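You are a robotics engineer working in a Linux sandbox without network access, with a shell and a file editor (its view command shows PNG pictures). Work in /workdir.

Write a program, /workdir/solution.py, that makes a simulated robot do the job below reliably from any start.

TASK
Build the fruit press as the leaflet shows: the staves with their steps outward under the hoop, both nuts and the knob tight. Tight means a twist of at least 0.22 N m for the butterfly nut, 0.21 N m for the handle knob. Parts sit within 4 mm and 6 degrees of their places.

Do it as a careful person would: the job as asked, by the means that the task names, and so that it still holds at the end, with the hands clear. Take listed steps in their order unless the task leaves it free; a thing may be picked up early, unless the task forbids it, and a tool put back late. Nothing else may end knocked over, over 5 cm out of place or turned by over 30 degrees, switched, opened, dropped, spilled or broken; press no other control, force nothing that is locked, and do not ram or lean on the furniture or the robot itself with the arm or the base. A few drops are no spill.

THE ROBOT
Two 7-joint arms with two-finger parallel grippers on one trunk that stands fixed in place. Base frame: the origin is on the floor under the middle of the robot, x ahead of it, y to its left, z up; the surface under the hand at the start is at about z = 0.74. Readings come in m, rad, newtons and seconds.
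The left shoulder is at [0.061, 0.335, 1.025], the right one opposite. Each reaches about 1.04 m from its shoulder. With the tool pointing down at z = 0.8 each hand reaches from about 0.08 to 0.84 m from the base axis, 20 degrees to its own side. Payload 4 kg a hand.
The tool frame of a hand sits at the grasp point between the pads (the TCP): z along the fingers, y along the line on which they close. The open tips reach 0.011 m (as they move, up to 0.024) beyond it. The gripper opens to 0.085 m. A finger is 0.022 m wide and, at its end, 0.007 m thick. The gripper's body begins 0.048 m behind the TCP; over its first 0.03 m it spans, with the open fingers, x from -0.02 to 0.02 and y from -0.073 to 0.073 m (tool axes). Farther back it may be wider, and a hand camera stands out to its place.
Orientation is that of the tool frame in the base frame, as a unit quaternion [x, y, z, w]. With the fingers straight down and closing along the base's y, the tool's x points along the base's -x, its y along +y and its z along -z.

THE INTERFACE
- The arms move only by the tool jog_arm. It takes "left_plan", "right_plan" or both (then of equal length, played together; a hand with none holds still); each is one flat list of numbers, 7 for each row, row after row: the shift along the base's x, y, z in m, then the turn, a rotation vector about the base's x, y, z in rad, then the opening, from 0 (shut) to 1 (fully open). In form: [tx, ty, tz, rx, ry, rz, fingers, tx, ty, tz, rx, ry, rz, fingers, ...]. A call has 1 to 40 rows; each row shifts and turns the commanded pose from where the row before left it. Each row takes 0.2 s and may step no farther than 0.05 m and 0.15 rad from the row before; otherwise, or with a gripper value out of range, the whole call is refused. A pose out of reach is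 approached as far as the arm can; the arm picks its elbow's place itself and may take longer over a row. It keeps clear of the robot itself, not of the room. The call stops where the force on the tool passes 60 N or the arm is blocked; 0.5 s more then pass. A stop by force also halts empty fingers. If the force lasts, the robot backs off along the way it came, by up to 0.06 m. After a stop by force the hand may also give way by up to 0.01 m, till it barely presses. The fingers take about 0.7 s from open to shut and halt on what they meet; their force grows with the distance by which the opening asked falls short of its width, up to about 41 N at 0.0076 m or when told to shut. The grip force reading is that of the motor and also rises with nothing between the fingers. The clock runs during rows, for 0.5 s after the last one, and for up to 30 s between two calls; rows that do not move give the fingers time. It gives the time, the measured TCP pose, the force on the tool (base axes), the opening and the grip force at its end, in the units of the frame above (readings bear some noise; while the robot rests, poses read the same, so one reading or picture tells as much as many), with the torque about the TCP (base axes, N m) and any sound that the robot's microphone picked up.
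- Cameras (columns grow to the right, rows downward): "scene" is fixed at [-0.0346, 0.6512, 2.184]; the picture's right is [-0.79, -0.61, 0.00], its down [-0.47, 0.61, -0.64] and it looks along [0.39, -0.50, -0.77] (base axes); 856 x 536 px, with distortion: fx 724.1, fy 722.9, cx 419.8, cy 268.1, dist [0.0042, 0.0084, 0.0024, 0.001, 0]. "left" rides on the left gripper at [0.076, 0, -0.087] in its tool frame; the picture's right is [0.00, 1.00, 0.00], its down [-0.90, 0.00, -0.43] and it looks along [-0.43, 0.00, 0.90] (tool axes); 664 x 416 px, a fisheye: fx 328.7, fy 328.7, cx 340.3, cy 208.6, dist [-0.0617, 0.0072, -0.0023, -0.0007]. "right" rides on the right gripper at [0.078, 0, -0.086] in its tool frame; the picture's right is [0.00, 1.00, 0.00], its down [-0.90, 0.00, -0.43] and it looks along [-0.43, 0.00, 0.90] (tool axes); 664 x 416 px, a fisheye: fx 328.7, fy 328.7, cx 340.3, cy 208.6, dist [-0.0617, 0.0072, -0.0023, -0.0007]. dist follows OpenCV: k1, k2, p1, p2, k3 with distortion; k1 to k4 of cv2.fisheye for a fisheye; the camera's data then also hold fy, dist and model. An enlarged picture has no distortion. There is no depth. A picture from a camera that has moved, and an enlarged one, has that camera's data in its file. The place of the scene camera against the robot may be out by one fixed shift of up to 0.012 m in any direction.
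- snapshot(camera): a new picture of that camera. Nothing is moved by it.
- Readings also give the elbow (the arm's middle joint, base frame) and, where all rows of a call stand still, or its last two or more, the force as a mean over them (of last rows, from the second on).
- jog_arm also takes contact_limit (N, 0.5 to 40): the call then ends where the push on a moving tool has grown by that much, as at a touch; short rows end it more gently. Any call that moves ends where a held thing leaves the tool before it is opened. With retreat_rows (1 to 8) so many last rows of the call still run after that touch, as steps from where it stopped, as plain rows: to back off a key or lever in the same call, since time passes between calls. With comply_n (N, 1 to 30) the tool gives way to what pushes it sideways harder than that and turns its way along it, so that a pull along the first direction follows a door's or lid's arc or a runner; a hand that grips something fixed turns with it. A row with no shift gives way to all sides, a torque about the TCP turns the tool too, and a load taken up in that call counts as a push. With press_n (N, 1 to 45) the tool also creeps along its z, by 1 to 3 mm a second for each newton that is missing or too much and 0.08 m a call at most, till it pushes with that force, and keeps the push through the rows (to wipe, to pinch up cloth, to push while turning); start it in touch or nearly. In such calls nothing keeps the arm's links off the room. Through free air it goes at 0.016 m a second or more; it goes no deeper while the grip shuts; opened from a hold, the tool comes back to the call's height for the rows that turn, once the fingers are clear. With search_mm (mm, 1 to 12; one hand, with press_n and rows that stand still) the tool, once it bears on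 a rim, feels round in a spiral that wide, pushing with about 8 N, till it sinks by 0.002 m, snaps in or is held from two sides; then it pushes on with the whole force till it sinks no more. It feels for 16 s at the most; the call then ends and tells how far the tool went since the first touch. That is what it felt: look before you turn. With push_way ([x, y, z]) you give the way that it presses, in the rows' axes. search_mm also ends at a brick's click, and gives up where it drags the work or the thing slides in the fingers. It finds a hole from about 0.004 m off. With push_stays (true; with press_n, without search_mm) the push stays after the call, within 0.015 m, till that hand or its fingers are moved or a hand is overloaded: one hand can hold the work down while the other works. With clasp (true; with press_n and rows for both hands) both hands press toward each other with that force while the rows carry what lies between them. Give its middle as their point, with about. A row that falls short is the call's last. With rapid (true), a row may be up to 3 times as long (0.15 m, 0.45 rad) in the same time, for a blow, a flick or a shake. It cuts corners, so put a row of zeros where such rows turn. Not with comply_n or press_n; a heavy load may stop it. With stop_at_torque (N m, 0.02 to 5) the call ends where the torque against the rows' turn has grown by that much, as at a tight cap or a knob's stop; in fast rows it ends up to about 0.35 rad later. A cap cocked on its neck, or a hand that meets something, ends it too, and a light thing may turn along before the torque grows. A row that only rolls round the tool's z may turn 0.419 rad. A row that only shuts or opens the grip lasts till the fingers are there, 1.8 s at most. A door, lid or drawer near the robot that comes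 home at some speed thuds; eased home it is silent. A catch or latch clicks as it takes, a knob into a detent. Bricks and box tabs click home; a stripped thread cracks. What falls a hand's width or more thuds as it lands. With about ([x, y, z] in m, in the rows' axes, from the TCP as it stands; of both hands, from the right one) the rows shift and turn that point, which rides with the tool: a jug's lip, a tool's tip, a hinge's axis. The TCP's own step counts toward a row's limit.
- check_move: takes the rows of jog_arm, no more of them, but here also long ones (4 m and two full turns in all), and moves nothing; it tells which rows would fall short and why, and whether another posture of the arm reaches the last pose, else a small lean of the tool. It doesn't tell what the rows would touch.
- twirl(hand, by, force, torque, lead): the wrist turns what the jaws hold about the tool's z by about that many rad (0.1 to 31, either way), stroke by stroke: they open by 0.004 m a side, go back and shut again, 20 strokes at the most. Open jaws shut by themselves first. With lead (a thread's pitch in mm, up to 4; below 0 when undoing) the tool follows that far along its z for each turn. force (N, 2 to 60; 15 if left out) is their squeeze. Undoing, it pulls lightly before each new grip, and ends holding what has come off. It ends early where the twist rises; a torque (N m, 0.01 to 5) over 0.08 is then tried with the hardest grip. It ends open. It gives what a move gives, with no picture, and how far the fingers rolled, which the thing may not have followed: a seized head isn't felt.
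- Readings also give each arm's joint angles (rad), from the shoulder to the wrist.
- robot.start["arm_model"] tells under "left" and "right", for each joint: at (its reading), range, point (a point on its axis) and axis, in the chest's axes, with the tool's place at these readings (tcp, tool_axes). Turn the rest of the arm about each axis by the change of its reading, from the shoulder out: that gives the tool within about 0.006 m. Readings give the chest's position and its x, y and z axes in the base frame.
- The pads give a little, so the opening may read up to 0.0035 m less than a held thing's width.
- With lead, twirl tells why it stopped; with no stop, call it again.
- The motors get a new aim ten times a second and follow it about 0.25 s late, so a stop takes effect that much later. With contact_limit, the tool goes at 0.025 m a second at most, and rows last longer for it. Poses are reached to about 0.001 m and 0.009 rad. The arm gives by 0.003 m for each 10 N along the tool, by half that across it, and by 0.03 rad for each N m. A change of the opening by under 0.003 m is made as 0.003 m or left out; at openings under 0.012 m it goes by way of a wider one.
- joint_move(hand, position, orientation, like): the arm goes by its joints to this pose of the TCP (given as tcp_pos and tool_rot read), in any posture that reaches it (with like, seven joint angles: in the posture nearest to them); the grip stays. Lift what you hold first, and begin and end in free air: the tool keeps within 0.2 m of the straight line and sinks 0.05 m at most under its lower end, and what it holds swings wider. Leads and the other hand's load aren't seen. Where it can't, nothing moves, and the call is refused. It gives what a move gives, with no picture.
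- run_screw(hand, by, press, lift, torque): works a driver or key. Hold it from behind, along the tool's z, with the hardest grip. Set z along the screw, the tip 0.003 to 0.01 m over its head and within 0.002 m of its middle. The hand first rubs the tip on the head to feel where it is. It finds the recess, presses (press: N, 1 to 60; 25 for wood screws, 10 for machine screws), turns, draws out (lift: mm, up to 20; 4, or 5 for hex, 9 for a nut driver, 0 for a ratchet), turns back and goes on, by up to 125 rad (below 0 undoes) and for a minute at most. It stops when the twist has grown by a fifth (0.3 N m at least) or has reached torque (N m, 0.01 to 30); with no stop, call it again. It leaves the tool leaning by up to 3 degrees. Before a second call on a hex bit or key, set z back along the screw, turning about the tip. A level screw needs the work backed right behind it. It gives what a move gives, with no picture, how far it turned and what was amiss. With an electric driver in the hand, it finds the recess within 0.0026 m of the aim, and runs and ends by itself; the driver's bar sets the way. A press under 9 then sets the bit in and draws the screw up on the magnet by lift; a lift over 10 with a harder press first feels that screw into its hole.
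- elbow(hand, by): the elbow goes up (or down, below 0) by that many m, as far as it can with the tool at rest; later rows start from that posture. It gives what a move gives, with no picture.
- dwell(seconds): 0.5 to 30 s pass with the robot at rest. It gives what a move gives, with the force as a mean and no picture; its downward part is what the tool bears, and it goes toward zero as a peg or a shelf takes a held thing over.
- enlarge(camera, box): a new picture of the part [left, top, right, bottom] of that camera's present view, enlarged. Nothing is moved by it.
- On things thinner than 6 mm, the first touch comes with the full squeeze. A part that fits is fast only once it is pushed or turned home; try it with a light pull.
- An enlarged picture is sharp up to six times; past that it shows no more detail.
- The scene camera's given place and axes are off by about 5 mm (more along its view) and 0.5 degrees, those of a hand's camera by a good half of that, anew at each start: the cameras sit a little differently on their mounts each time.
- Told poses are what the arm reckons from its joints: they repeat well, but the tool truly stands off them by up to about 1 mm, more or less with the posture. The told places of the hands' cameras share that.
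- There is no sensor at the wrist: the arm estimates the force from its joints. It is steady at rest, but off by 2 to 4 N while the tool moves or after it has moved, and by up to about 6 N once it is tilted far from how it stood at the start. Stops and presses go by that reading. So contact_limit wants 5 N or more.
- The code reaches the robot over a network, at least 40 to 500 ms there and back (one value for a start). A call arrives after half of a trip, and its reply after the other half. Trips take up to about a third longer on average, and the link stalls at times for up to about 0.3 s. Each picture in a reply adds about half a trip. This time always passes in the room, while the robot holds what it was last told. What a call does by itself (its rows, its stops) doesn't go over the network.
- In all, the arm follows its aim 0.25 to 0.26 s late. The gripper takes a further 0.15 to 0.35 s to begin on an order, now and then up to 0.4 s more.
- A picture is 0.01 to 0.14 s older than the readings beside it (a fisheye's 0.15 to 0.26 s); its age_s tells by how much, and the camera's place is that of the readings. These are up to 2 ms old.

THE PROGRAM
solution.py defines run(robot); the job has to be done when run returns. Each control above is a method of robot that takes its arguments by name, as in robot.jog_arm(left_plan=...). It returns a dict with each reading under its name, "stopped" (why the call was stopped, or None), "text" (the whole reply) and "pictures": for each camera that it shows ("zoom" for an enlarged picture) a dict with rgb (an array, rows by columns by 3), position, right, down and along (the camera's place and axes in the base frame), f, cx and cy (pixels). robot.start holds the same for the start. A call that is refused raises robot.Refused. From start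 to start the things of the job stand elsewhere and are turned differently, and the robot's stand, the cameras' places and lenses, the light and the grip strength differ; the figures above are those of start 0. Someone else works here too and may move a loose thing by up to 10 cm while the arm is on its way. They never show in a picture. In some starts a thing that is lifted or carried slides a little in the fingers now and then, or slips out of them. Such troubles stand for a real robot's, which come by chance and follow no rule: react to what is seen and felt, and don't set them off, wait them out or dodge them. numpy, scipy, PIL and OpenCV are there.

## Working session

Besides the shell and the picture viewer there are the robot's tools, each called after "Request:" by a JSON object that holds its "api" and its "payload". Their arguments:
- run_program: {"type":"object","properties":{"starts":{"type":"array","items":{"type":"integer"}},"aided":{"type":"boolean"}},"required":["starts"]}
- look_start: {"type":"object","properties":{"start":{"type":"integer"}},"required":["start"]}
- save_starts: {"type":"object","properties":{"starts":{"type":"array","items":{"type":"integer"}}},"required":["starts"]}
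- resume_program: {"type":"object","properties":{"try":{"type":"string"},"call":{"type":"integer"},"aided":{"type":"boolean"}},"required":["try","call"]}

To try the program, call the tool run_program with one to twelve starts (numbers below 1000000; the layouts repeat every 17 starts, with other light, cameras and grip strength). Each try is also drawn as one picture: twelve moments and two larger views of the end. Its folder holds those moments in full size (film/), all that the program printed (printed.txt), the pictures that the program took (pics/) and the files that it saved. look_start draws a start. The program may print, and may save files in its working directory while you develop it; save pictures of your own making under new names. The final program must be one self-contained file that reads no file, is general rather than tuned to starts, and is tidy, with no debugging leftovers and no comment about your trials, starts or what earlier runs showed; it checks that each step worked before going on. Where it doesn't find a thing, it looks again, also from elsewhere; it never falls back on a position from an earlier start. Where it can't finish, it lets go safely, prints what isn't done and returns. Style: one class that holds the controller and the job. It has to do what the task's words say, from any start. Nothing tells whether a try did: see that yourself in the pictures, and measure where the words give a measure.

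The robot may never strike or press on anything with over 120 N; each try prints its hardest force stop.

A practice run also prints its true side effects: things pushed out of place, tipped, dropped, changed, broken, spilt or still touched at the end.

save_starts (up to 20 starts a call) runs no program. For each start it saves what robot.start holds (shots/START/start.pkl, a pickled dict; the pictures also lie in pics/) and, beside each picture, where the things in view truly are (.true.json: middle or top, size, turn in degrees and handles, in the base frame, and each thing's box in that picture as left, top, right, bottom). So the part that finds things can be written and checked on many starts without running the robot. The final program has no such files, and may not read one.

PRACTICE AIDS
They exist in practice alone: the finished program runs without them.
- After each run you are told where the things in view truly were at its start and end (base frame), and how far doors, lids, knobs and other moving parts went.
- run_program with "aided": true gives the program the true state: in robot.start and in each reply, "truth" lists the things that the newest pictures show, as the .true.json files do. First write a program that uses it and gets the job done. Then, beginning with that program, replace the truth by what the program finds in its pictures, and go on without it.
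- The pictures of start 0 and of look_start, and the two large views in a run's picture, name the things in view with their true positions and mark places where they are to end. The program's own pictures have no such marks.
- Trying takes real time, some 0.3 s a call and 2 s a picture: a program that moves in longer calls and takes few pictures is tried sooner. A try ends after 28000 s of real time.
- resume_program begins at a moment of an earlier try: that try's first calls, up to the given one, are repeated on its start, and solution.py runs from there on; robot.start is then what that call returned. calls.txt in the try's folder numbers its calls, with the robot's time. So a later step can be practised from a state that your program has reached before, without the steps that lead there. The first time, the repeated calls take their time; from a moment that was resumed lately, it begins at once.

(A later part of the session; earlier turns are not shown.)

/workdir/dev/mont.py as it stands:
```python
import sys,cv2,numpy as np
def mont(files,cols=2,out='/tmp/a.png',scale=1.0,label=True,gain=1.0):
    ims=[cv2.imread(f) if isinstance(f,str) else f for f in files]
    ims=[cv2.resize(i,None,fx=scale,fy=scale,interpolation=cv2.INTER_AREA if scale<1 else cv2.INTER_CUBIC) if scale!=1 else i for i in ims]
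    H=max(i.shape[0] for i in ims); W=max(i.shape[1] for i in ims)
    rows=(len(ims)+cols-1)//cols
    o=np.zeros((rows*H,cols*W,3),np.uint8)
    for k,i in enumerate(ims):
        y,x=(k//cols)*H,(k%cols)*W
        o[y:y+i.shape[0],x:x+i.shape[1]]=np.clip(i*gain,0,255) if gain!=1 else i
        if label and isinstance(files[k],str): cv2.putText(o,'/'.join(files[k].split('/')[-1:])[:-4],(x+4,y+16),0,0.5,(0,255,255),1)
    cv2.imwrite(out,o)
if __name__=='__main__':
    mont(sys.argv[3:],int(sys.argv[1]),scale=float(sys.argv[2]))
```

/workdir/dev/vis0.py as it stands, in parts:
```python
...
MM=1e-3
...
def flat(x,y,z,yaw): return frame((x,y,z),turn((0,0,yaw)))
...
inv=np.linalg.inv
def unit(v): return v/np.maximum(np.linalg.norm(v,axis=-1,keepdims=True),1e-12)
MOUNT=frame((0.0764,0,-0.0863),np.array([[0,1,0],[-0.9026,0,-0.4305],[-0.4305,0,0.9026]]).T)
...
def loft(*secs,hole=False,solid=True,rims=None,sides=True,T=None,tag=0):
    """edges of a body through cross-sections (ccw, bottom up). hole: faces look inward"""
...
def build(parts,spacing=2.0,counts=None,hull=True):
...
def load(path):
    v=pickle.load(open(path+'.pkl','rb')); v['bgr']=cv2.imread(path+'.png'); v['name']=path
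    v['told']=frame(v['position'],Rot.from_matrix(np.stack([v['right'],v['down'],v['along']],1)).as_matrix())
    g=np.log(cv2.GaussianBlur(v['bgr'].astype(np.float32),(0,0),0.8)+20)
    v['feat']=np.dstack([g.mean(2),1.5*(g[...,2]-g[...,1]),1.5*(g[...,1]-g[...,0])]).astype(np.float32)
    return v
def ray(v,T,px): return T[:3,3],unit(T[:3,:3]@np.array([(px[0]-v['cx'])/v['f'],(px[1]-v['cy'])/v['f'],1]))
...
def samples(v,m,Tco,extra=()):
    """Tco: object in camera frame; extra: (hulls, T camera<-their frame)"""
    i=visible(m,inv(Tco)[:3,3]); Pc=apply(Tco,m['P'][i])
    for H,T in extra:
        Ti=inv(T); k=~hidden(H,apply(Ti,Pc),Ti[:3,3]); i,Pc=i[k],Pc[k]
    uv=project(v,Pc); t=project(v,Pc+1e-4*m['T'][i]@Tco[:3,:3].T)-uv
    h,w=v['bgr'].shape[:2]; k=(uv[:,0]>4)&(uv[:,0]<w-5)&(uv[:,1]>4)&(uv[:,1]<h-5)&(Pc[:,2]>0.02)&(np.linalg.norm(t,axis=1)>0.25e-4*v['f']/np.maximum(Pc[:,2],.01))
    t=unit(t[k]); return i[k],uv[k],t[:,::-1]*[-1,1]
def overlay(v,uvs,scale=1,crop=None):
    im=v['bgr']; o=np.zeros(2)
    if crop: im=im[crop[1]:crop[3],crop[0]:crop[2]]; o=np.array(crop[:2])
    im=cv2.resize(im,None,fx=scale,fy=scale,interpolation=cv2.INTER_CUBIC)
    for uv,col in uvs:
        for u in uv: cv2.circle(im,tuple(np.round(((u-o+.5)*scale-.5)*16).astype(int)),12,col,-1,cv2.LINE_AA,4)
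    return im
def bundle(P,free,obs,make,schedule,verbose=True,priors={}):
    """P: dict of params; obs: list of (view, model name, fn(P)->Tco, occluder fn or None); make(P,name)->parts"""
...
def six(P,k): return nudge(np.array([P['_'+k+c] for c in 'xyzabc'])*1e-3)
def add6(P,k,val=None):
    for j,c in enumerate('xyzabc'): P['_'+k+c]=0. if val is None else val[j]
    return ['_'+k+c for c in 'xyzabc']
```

Request:
{"api": "run_program", "payload": {"starts": [12,0,1,4,9,10,13,14]}}

```text
start 12: the program ran to its end; ended at 104 s after 45 calls; force stops 0; side effects: none; picture: runs/008_start12/film.png
truly, at the start (base frame, m): press basin middle [0.629, 0.022, 0.829], turned 3.0 degrees; stave middle [0.584, 0.376, 0.796], turned 84.0 degrees; stave middle [0.58, 0.34, 0.796], turned 84.0 degrees; stave middle [0.577, 0.305, 0.796], turned 84.0 degrees; stave middle [0.573, 0.269, 0.796], turned 84.0 degrees; stave middle [0.569, 0.233, 0.796], turned 84.0 degrees; stave middle [0.649, 0.419, 0.796], turned 92.0 degrees; stave middle [0.651, 0.383, 0.796], turned 92.0 degrees; stave middle [0.652, 0.347, 0.796], turned 92.0 degrees; stave middle [0.653, 0.311, 0.796], turned 92.0 degrees; stave middle [0.654, 0.275, 0.796], turned 92.0 degrees; hoop middle [0.422, 0.339, 0.748], turned 134.0 degrees; press beam middle [0.648, -0.247, 0.796], turned -94.0 degrees; press handle middle [0.513, -0.333, 0.746], turned 104.0 degrees; butterfly nut middle [0.405, 0.119, 0.75], turned 96.0 degrees; butterfly nut middle [0.477, -0.138, 0.75], turned -90.0 degrees
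truly, at the end (base frame, m): press basin middle [0.629, 0.022, 0.829], turned 3.0 degrees; stave middle [0.584, 0.376, 0.796], turned 84.0 degrees; stave middle [0.58, 0.34, 0.796], turned 84.0 degrees; stave middle [0.577, 0.305, 0.796], turned 84.0 degrees; stave middle [0.573, 0.269, 0.796], turned 84.0 degrees; stave middle [0.569, 0.233, 0.796], turned 84.0 degrees; stave middle [0.649, 0.419, 0.796], turned 92.0 degrees; stave middle [0.651, 0.383, 0.796], turned 92.0 degrees; stave middle [0.652, 0.347, 0.796], turned 92.0 degrees; stave middle [0.653, 0.311, 0.796], turned 92.0 degrees; stave middle [0.654, 0.275, 0.796], turned 92.0 degrees; hoop middle [0.422, 0.339, 0.748], turned 134.0 degrees; press beam middle [0.648, -0.247, 0.796], turned -94.0 degrees; press handle middle [0.513, -0.333, 0.746], turned 104.0 degrees; butterfly nut middle [0.405, 0.119, 0.75], turned 96.0 degrees; butterfly nut middle [0.477, -0.138, 0.75], turned -90.0 degrees

start 0: the program ran to its end; ended at 44 s after 23 calls; force stops 0; side effects: none; picture: runs/008_start0/film.png
truly, at the start (base frame, m): press basin middle [0.688, -0.178, 0.829], turned 15.0 degrees; stave middle [0.64, 0.198, 0.796], turned 92.0 degrees; stave middle [0.641, 0.162, 0.796], turned 92.0 degrees; stave middle [0.643, 0.126, 0.796], turned 92.0 degrees; stave middle [0.644, 0.09, 0.796], turned 92.0 degrees; stave middle [0.645, 0.054, 0.796], turned 92.0 degrees; stave middle [0.759, 0.131, 0.796], turned 68.0 degrees; stave middle [0.746, 0.097, 0.796], turned 68.0 degrees; stave middle [0.732, 0.064, 0.796], turned 68.0 degrees; stave middle [0.719, 0.031, 0.796], turned 68.0 degrees; stave middle [0.705, -0.003, 0.796], turned 68.0 degrees; hoop middle [0.491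, 0.076, 0.748], turned 110.0 degrees; press beam middle [0.738, -0.487, 0.796], turned 110.0 degrees; press handle middle [0.547, -0.416, 0.746], turned 138.0 degrees; butterfly nut middle [0.503, -0.245, 0.75], turned -18.0 degrees; butterfly nut middle [0.604, -0.573, 0.75], turned -132.0 degrees
truly, at the end (base frame, m): press basin middle [0.688, -0.178, 0.829], turned 15.0 degrees; stave middle [0.64, 0.198, 0.796], turned 92.0 degrees; stave middle [0.641, 0.162, 0.796], turned 92.0 degrees; stave middle [0.643, 0.126, 0.796], turned 92.0 degrees; stave middle [0.644, 0.09, 0.796], turned 92.0 degrees; stave middle [0.645, 0.054, 0.796], turned 92.0 degrees; stave middle [0.759, 0.131, 0.796], turned 68.0 degrees; stave middle [0.746, 0.097, 0.796], turned 68.0 degrees; stave middle [0.732, 0.064, 0.796], turned 68.0 degrees; stave middle [0.719, 0.031, 0.796], turned 68.0 degrees; stave middle [0.705, -0.003, 0.796], turned 68.0 degrees; hoop middle [0.491, 0.076, 0.748], turned 110.0 degrees; press beam middle [0.738, -0.487, 0.796], turned 110.0 degrees; press handle middle [0.547, -0.416, 0.746], turned 138.0 degrees; butterfly nut middle [0.503, -0.245, 0.75], turned -18.0 degrees; butterfly nut middle [0.604, -0.573, 0.75], turned -132.0 degrees

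start 1: the program ran to its end; ended at 38 s after 23 calls; force stops 0; side effects: none; picture: runs/008_start1/film.png
truly, at the start (base frame, m): press basin middle [0.677, -0.136, 0.829], turned -8.0 degrees; stave middle [0.614, 0.176, 0.796], turned 94.0 degrees; stave middle [0.617, 0.14, 0.796], turned 94.0 degrees; stave middle [0.619, 0.105, 0.796], turned 94.0 degrees; stave middle [0.621, 0.069, 0.796], turned 94.0 degrees; stave middle [0.624, 0.033, 0.796], turned 94.0 degrees; stave middle [0.713, 0.171, 0.796], turned 113.0 degrees; stave middle [0.727, 0.138, 0.796], turned 113.0 degrees; stave middle [0.741, 0.104, 0.796], turned 113.0 degrees; stave middle [0.755, 0.071, 0.796], turned 113.0 degrees; stave middle [0.769, 0.038, 0.796], turned 113.0 degrees; hoop middle [0.484, 0.174, 0.748], turned -150.0 degrees; press beam middle [0.718, -0.392, 0.796], turned 89.0 degrees; press handle middle [0.502, -0.171, 0.746], turned 82.0 degrees; butterfly nut middle [0.425, -0.342, 0.75], turned 77.0 degrees; butterfly nut middle [0.534, -0.443, 0.75], turned -80.0 degrees
truly, at the end (base frame, m): press basin middle [0.677, -0.136, 0.829], turned -8.0 degrees; stave middle [0.614, 0.176, 0.796], turned 94.0 degrees; stave middle [0.617, 0.14, 0.796], turned 94.0 degrees; stave middle [0.619, 0.105, 0.796], turned 94.0 degrees; stave middle [0.621, 0.069, 0.796], turned 94.0 degrees; stave middle [0.624, 0.033, 0.796], turned 94.0 degrees; stave middle [0.713, 0.171, 0.796], turned 113.0 degrees; stave middle [0.727, 0.138, 0.796], turned 113.0 degrees; stave middle [0.741, 0.104, 0.796], turned 113.0 degrees; stave middle [0.755, 0.071, 0.796], turned 113.0 degrees; stave middle [0.769, 0.038, 0.796], turned 113.0 degrees; hoop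 middle [0.484, 0.174, 0.748], turned -150.0 degrees; press beam middle [0.718, -0.392, 0.796], turned 89.0 degrees; press handle middle [0.502, -0.171, 0.746], turned 82.0 degrees; butterfly nut middle [0.425, -0.342, 0.75], turned 77.0 degrees; butterfly nut middle [0.534, -0.443, 0.75], turned -80.0 degrees

start 4: the program ran to its end; ended at 47 s after 24 calls; force stops 0; side effects: none; picture: runs/008_start4/film.png
truly, at the start (base frame, m): press basin middle [0.611, 0.045, 0.829], turned -1.0 degrees; stave middle [0.561, 0.411, 0.796], turned 90.0 degrees; stave middle [0.562, 0.375, 0.796], turned 90.0 degrees; stave middle [0.562, 0.339, 0.796], turned 90.0 degrees; stave middle [0.562, 0.303, 0.796], turned 90.0 degrees; stave middle [0.562, 0.267, 0.796], turned 90.0 degrees; stave middle [0.655, 0.353, 0.796], turned 128.0 degrees; stave middle [0.678, 0.325, 0.796], turned 128.0 degrees; stave middle [0.7, 0.297, 0.796], turned 128.0 degrees; stave middle [0.722, 0.269, 0.796], turned 128.0 degrees; stave middle [0.745, 0.24, 0.796], turned 128.0 degrees; hoop middle [0.443, 0.286, 0.748], turned -20.0 degrees; press beam middle [0.621, -0.237, 0.796], turned -80.0 degrees; press handle middle [0.827, -0.183, 0.746], turned 125.0 degrees; butterfly nut middle [0.478, -0.401, 0.75], turned 39.0 degrees; butterfly nut middle [0.477, -0.099, 0.75], turned -151.0 degrees
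truly, at the end (base frame, m): press basin middle [0.611, 0.045, 0.829], turned -1.0 degrees; stave middle [0.561, 0.411, 0.796], turned 90.0 degrees; stave middle [0.562, 0.375, 0.796], turned 90.0 degrees; stave middle [0.562, 0.339, 0.796], turned 90.0 degrees; stave middle [0.562, 0.303, 0.796], turned 90.0 degrees; stave middle [0.562, 0.267, 0.796], turned 90.0 degrees; stave middle [0.655, 0.353, 0.796], turned 128.0 degrees; stave middle [0.678, 0.325, 0.796], turned 128.0 degrees; stave middle [0.7, 0.297, 0.796], turned 128.0 degrees; stave middle [0.722, 0.269, 0.796], turned 128.0 degrees; stave middle [0.745, 0.24, 0.796], turned 128.0 degrees; hoop middle [0.443, 0.286, 0.748], turned -20.0 degrees; press beam middle [0.621, -0.237, 0.796], turned -80.0 degrees; press handle middle [0.827, -0.183, 0.746], turned 125.0 degrees; butterfly nut middle [0.478, -0.401, 0.75], turned 39.0 degrees; butterfly nut middle [0.477, -0.099, 0.75], turned -151.0 degrees

start 9: the program ran to its end; ended at 49 s after 24 calls; force stops 0; side effects: none; picture: runs/008_start9/film.png
truly, at the start (base frame, m): press basin middle [0.489, -0.012, 0.829], turned -98.0 degrees; stave middle [0.529, 0.337, 0.796], turned 91.0 degrees; stave middle [0.529, 0.301, 0.796], turned 91.0 degrees; stave middle [0.53, 0.265, 0.796], turned 91.0 degrees; stave middle [0.531, 0.229, 0.796], turned 91.0 degrees; stave middle [0.532, 0.193, 0.796], turned 91.0 degrees; stave middle [0.701, 0.324, 0.796], turned 78.0 degrees; stave middle [0.694, 0.289, 0.796], turned 78.0 degrees; stave middle [0.686, 0.254, 0.796], turned 78.0 degrees; stave middle [0.679, 0.219, 0.796], turned 78.0 degrees; stave middle [0.671, 0.184, 0.796], turned 78.0 degrees; hoop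 middle [0.413, 0.252, 0.748], turned 169.0 degrees; press beam middle [0.728, -0.322, 0.796], turned -149.0 degrees; press handle middle [0.665, -0.022, 0.746], turned -119.0 degrees; butterfly nut middle [0.481, -0.255, 0.75], turned -37.0 degrees; butterfly nut middle [0.447, -0.197, 0.75], turned -146.0 degrees
truly, at the end (base frame, m): press basin middle [0.489, -0.012, 0.829], turned -98.0 degrees; stave middle [0.529, 0.337, 0.796], turned 91.0 degrees; stave middle [0.529, 0.301, 0.796], turned 91.0 degrees; stave middle [0.53, 0.265, 0.796], turned 91.0 degrees; stave middle [0.531, 0.229, 0.796], turned 91.0 degrees; stave middle [0.532, 0.193, 0.796], turned 91.0 degrees; stave middle [0.701, 0.324, 0.796], turned 78.0 degrees; stave middle [0.694, 0.289, 0.796], turned 78.0 degrees; stave middle [0.686, 0.254, 0.796], turned 78.0 degrees; stave middle [0.679, 0.219, 0.796], turned 78.0 degrees; stave middle [0.671, 0.184, 0.796], turned 78.0 degrees; hoop middle [0.413, 0.252, 0.748], turned 169.0 degrees; press beam middle [0.728, -0.322, 0.796], turned -149.0 degrees; press handle middle [0.665, -0.022, 0.746], turned -119.0 degrees; butterfly nut middle [0.481, -0.255, 0.75], turned -37.0 degrees; butterfly nut middle [0.447, -0.197, 0.75], turned -146.0 degrees

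start 10: the program ran to its end; ended at 45 s after 24 calls; force stops 0; side effects: none; picture: runs/008_start10/film.png
truly, at the start (base frame, m): press basin middle [0.636, -0.042, 0.829], turned -42.0 degrees; stave middle [0.575, 0.373, 0.796], turned 90.0 degrees; stave middle [0.575, 0.337, 0.796], turned 90.0 degrees; stave middle [0.575, 0.301, 0.796], turned 90.0 degrees; stave middle [0.575, 0.265, 0.796], turned 90.0 degrees; stave middle [0.574, 0.229, 0.796], turned 90.0 degrees; stave middle [0.744, 0.34, 0.796], turned 65.0 degrees; stave middle [0.729, 0.307, 0.796], turned 65.0 degrees; stave middle [0.714, 0.274, 0.796], turned 65.0 degrees; stave middle [0.699, 0.242, 0.796], turned 65.0 degrees; stave middle [0.683, 0.209, 0.796], turned 65.0 degrees; hoop middle [0.454, 0.349, 0.748], turned 163.0 degrees; press beam middle [0.809, -0.333, 0.796], turned 24.0 degrees; press handle middle [0.65, -0.337, 0.746], turned 94.0 degrees; butterfly nut middle [0.417, -0.047, 0.75], turned 57.0 degrees; butterfly nut middle [0.41, -0.275, 0.75], turned -159.0 degrees
truly, at the end (base frame, m): press basin middle [0.636, -0.042, 0.829], turned -42.0 degrees; stave middle [0.575, 0.373, 0.796], turned 90.0 degrees; stave middle [0.575, 0.337, 0.796], turned 90.0 degrees; stave middle [0.575, 0.301, 0.796], turned 90.0 degrees; stave middle [0.575, 0.265, 0.796], turned 90.0 degrees; stave middle [0.574, 0.229, 0.796], turned 90.0 degrees; stave middle [0.744, 0.34, 0.796], turned 65.0 degrees; stave middle [0.729, 0.307, 0.796], turned 65.0 degrees; stave middle [0.714, 0.274, 0.796], turned 65.0 degrees; stave middle [0.699, 0.242, 0.796], turned 65.0 degrees; stave middle [0.683, 0.209, 0.796], turned 65.0 degrees; hoop middle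 [0.454, 0.349, 0.748], turned 163.0 degrees; press beam middle [0.809, -0.333, 0.796], turned 24.0 degrees; press handle middle [0.65, -0.337, 0.746], turned 94.0 degrees; butterfly nut middle [0.417, -0.047, 0.75], turned 57.0 degrees; butterfly nut middle [0.41, -0.275, 0.75], turned -159.0 degrees

start 13: the program ran to its end; ended at 104 s after 45 calls; force stops 0; side effects: none; picture: runs/008_start13/film.png
truly, at the start (base frame, m): press basin middle [0.656, 0.001, 0.829], turned 8.0 degrees; stave middle [0.69, 0.355, 0.796], turned 73.0 degrees; stave middle [0.68, 0.321, 0.796], turned 73.0 degrees; stave middle [0.669, 0.286, 0.796], turned 73.0 degrees; stave middle [0.659, 0.252, 0.796], turned 73.0 degrees; stave middle [0.649, 0.217, 0.796], turned 73.0 degrees; stave middle [0.753, 0.318, 0.796], turned 88.0 degrees; stave middle [0.752, 0.282, 0.796], turned 88.0 degrees; stave middle [0.75, 0.246, 0.796], turned 88.0 degrees; stave middle [0.748, 0.21, 0.796], turned 88.0 degrees; stave middle [0.747, 0.174, 0.796], turned 88.0 degrees; hoop middle [0.524, 0.303, 0.748], turned -160.0 degrees; press beam middle [0.779, -0.317, 0.796], turned 104.0 degrees; press handle middle [0.477, -0.103, 0.746], turned -113.0 degrees; butterfly nut middle [0.485, 0.034, 0.75], turned 124.0 degrees; butterfly nut middle [0.664, -0.193, 0.75], turned 22.0 degrees
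truly, at the end (base frame, m): press basin middle [0.656, 0.001, 0.829], turned 8.0 degrees; stave middle [0.69, 0.355, 0.796], turned 73.0 degrees; stave middle [0.68, 0.321, 0.796], turned 73.0 degrees; stave middle [0.669, 0.286, 0.796], turned 73.0 degrees; stave middle [0.659, 0.252, 0.796], turned 73.0 degrees; stave middle [0.649, 0.217, 0.796], turned 73.0 degrees; stave middle [0.753, 0.318, 0.796], turned 88.0 degrees; stave middle [0.752, 0.282, 0.796], turned 88.0 degrees; stave middle [0.75, 0.246, 0.796], turned 88.0 degrees; stave middle [0.748, 0.21, 0.796], turned 88.0 degrees; stave middle [0.747, 0.174, 0.796], turned 88.0 degrees; hoop middle [0.524, 0.303, 0.748], turned -160.0 degrees; press beam middle [0.779, -0.317, 0.796], turned 104.0 degrees; press handle middle [0.477, -0.103, 0.746], turned -113.0 degrees; butterfly nut middle [0.485, 0.034, 0.75], turned 124.0 degrees; butterfly nut middle [0.664, -0.193, 0.75], turned 22.0 degrees

start 14: the program ran to its end; ended at 50 s after 24 calls; force stops 0; side effects: none; picture: runs/008_start14/film.png
truly, at the start (base frame, m): press basin middle [0.446, -0.074, 0.829], turned 128.0 degrees; stave middle [0.516, 0.259, 0.796], turned 68.0 degrees; stave middle [0.502, 0.225, 0.796], turned 68.0 degrees; stave middle [0.488, 0.192, 0.796], turned 68.0 degrees; stave middle [0.475, 0.159, 0.796], turned 68.0 degrees; stave middle [0.461, 0.125, 0.796], turned 68.0 degrees; stave middle [0.595, 0.284, 0.796], turned 90.0 degrees; stave middle [0.595, 0.248, 0.796], turned 90.0 degrees; stave middle [0.595, 0.212, 0.796], turned 90.0 degrees; stave middle [0.595, 0.176, 0.796], turned 90.0 degrees; stave middle [0.594, 0.14, 0.796], turned 90.0 degrees; hoop middle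 [0.714, 0.006, 0.748], turned -169.0 degrees; press beam middle [0.717, -0.305, 0.796], turned 98.0 degrees; press handle middle [0.541, -0.369, 0.746], turned -65.0 degrees; butterfly nut middle [0.394, -0.311, 0.75], turned 158.0 degrees; butterfly nut middle [0.635, -0.149, 0.75], turned -12.0 degrees
truly, at the end (base frame, m): press basin middle [0.446, -0.074, 0.829], turned 128.0 degrees; stave middle [0.516, 0.259, 0.796], turned 68.0 degrees; stave middle [0.502, 0.225, 0.796], turned 68.0 degrees; stave middle [0.488, 0.192, 0.796], turned 68.0 degrees; stave middle [0.475, 0.159, 0.796], turned 68.0 degrees; stave middle [0.461, 0.125, 0.796], turned 68.0 degrees; stave middle [0.595, 0.284, 0.796], turned 90.0 degrees; stave middle [0.595, 0.248, 0.796], turned 90.0 degrees; stave middle [0.595, 0.212, 0.796], turned 90.0 degrees; stave middle [0.595, 0.176, 0.796], turned 90.0 degrees; stave middle [0.594, 0.14, 0.796], turned 90.0 degrees; hoop middle [0.714, 0.006, 0.748], turned -169.0 degrees; press beam middle [0.717, -0.305, 0.796], turned 98.0 degrees; press handle middle [0.541, -0.369, 0.746], turned -65.0 degrees; butterfly nut middle [0.394, -0.311, 0.75], turned 158.0 degrees; butterfly nut middle [0.635, -0.149, 0.75], turned -12.0 degrees
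```

```bash
cd /workdir && python3 dev/mont.py 3 0.85 runs/008_start4/{l0,l1,l2,r0,r1,r2}.png && cp /tmp/a.png /tmp/b.png && python3 dev/mont.py 5 0.55 runs/008_start12/{k0,k1,k2,k3,c0}.png
```

```text
(no output)
```

View /tmp/b.png

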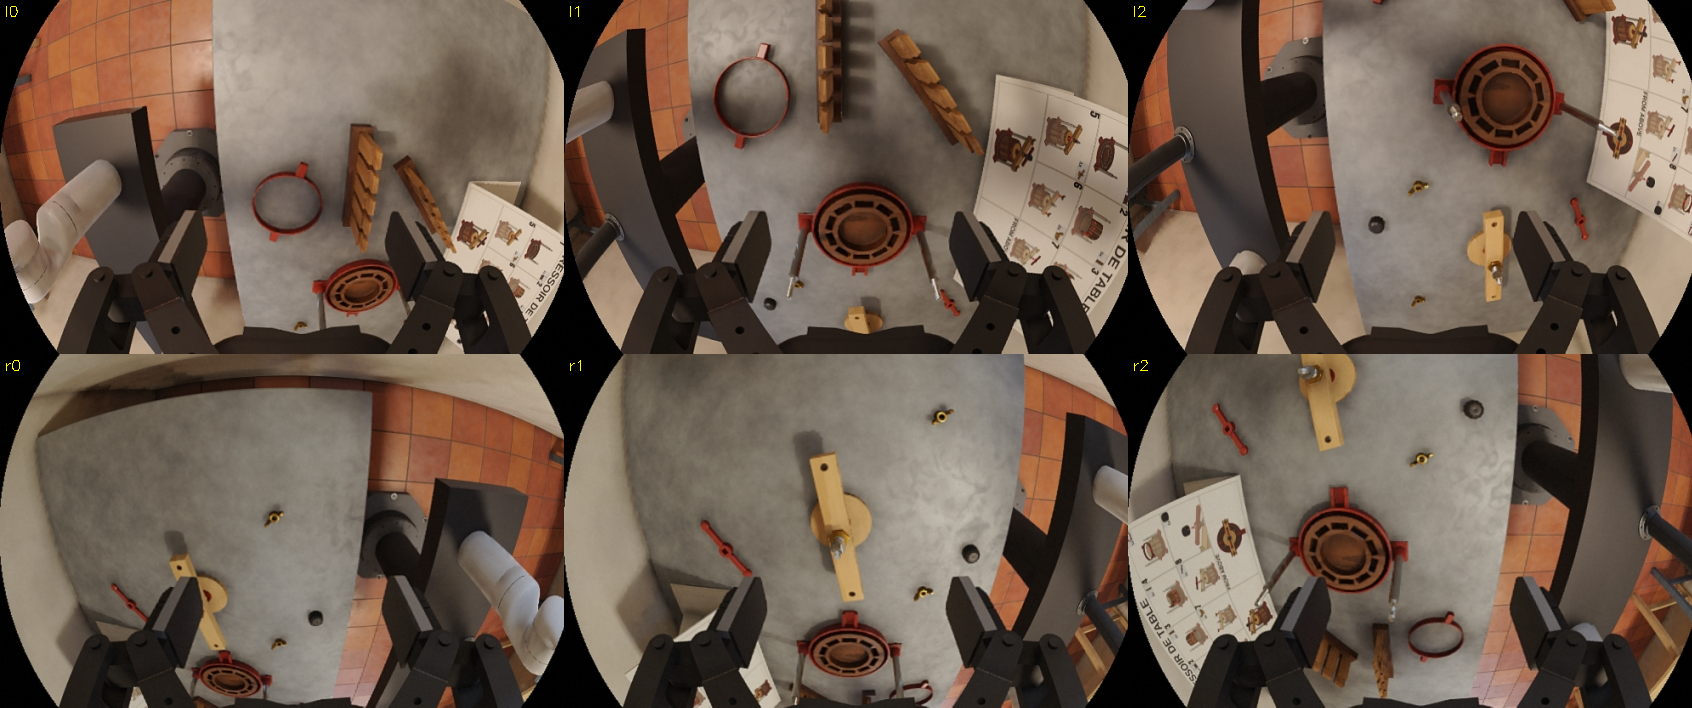

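View /tmp/a.png

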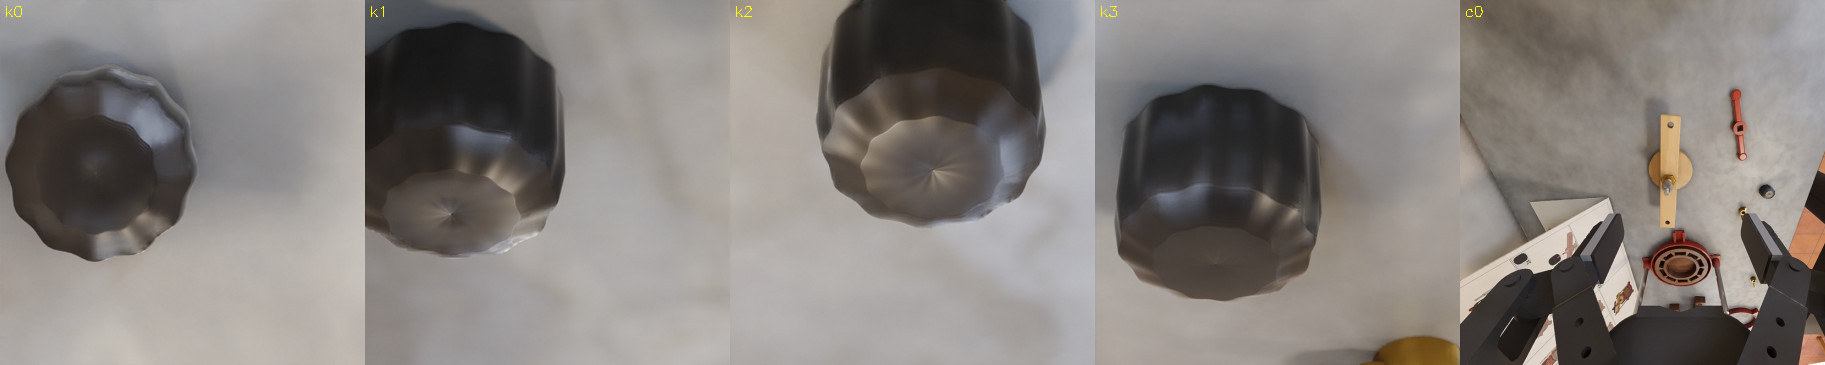

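```bash
cd /workdir/dev && cat > fit6.py <<'EOF'
from vis0 import *
import models0
from mont import mont
P=dict(models0.D); P.update(fy=42.6,ft=6.6,fp=1.56,ftip=11,frad=4.7,fback=-26.4,kR0=13,kR1=13,kz1=17,kR2=7.5,kz2=22,kl=0.35,kz0=0)
def make(P,n):
    if n!='knob': return models0.make(P,n)
    a=np.arange(48)*2*np.pi/48
    sec=lambda r,z:np.stack([(r+P['kl']*r/13*np.cos(12*a))*np.cos(a),(r+P['kl']*r/13*np.cos(12*a))*np.sin(a),0*a+z],1)*MM
    return [loft(sec(P['kR0'],P['kz0']),sec(P['kR1'],P['kz1']),sec(P['kR2'],P['kz2']))],1.
def calib(d,h):
    vs=[load(d+h+s) for s in('f','fa','fb')]; fr=add6(P,'m')
    obs=[(v,'fingers',lambda P:inv(MOUNT@six(P,'m')),None) for v in vs]
    bundle(P,fr,obs[:1],make,[30,20,10],verbose=False); bundle(P,fr,obs,make,[14,8,5,3],verbose=False)
    return six(P,'m')
if __name__=='__main__':
    d='../runs/008_start12/'; M=calib(d,'r'); print([round(P['_m'+c],1) for c in 'xyzabc'])
    vs=[load(d+f'k{k}') for k in range(4)]
    def tri(px):
        A=0;b=0
        for v,p in zip(vs,px):
            c,r=ray(v,v['told']@M,np.array(p)/.55); Q=np.eye(3)-np.outer(r,r); A=A+Q;b=b+Q@c
        return np.linalg.solve(A,b)
    c=tri([(95,170),(451-365,213),(934-730,172),(1217-1095,262)]); print(c)
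    P.update(_x=c[0]*1e3,_y=c[1]*1e3,_yaw=0,kz2=c[2]*1e3-740); P['kz1']=P['kz2']-5
    obs=[(v,'knob',lambda P,v=v:inv(v['told']@M)@flat(P['_x']*MM,P['_y']*MM,.74,P['_yaw']*.01),None) for v in vs]
    bundle(P,['_x','_y','_yaw','kR0','kR1','kz1','kR2','kz2','kl'],obs,make,[40,30,20,14,10,8,6,6],verbose=False)
    print({k:round(P[k],2) for k in['_x','_y','_yaw','kR0','kR1','kz1','kR2','kz2','kl']})
    m=build(*make(P,'knob')); mont([overlay(v,[(samples(v,m,o[2](P))[1],(0,255,0))]) for v,o in zip(vs,obs)],4,scale=.6)
    d='../runs/008_start4/'; Ml=calib(d,'l'); Mr=calib(d,'r')
    def fray(name,px):
        v=load(d+name); T=v['told']@(Ml if name[0]=='l' else Mr)
        u=cv2.fisheye.undistortPoints(np.array([[px]],float),np.array([[v['f'],0,v['cx']],[0,v['f'],v['cy']],[0,0,1]]),np.array(v['dist'][:4]))[0,0]
        return T[:3,3],unit(T[:3,:3]@np.array([*u,1]))
    def onz(n,px,z=.74): c,r=fray(n,px); return np.round(c+r*(z-c[2])/r[2],3)
    g=lambda x,y:((x%564)/.85,(y%354)/.85)
    print(onz('l1',g(996,75)),onz('l2',g(1588,182)),onz('r2',g(1240,476)),onz('l0',g(470,181)),'back',onz('l0',g(521,182)),onz('r1',g(655,592)),onz('r1',g(729,586)))
EOF
python3 fit6.py; cd ..; cp /tmp/a.png /tmp/b.png; python3 - <<'EOF'
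import cv2,sys
sys.path.insert(0,'/workdir/dev')
from mont import mont
mont([f'/workdir/shots/{s}/pics/000_scene.png' for s in (4,9,13,14)],2,scale=0.9)
EOF
```

```text
[np.float64(1.7), np.float64(-1.6), np.float64(1.0), np.float64(-2.5), np.float64(-0.6), np.float64(1.9)]
[ 0.43054976 -0.19469084  0.76121731]
{'_x': np.float64(430.75), '_y': np.float64(-194.37), '_yaw': np.float64(-7.33), 'kR0': np.float64(14.93), 'kR1': np.float64(14.07), 'kz1': np.float64(18.26), 'kR2': np.float64(8.96), 'kz2': np.float64(21.34), 'kl': np.float64(0.39)}
[0.813 0.337 0.74 ] [ 0.824 -0.079  0.74 ] [ 0.816 -0.087  0.74 ] [0.821 0.345 0.74 ] back [1.009 0.349 0.74 ] [ 1.078 -0.056  0.74 ] [ 0.846 -0.099  0.74 ]
```

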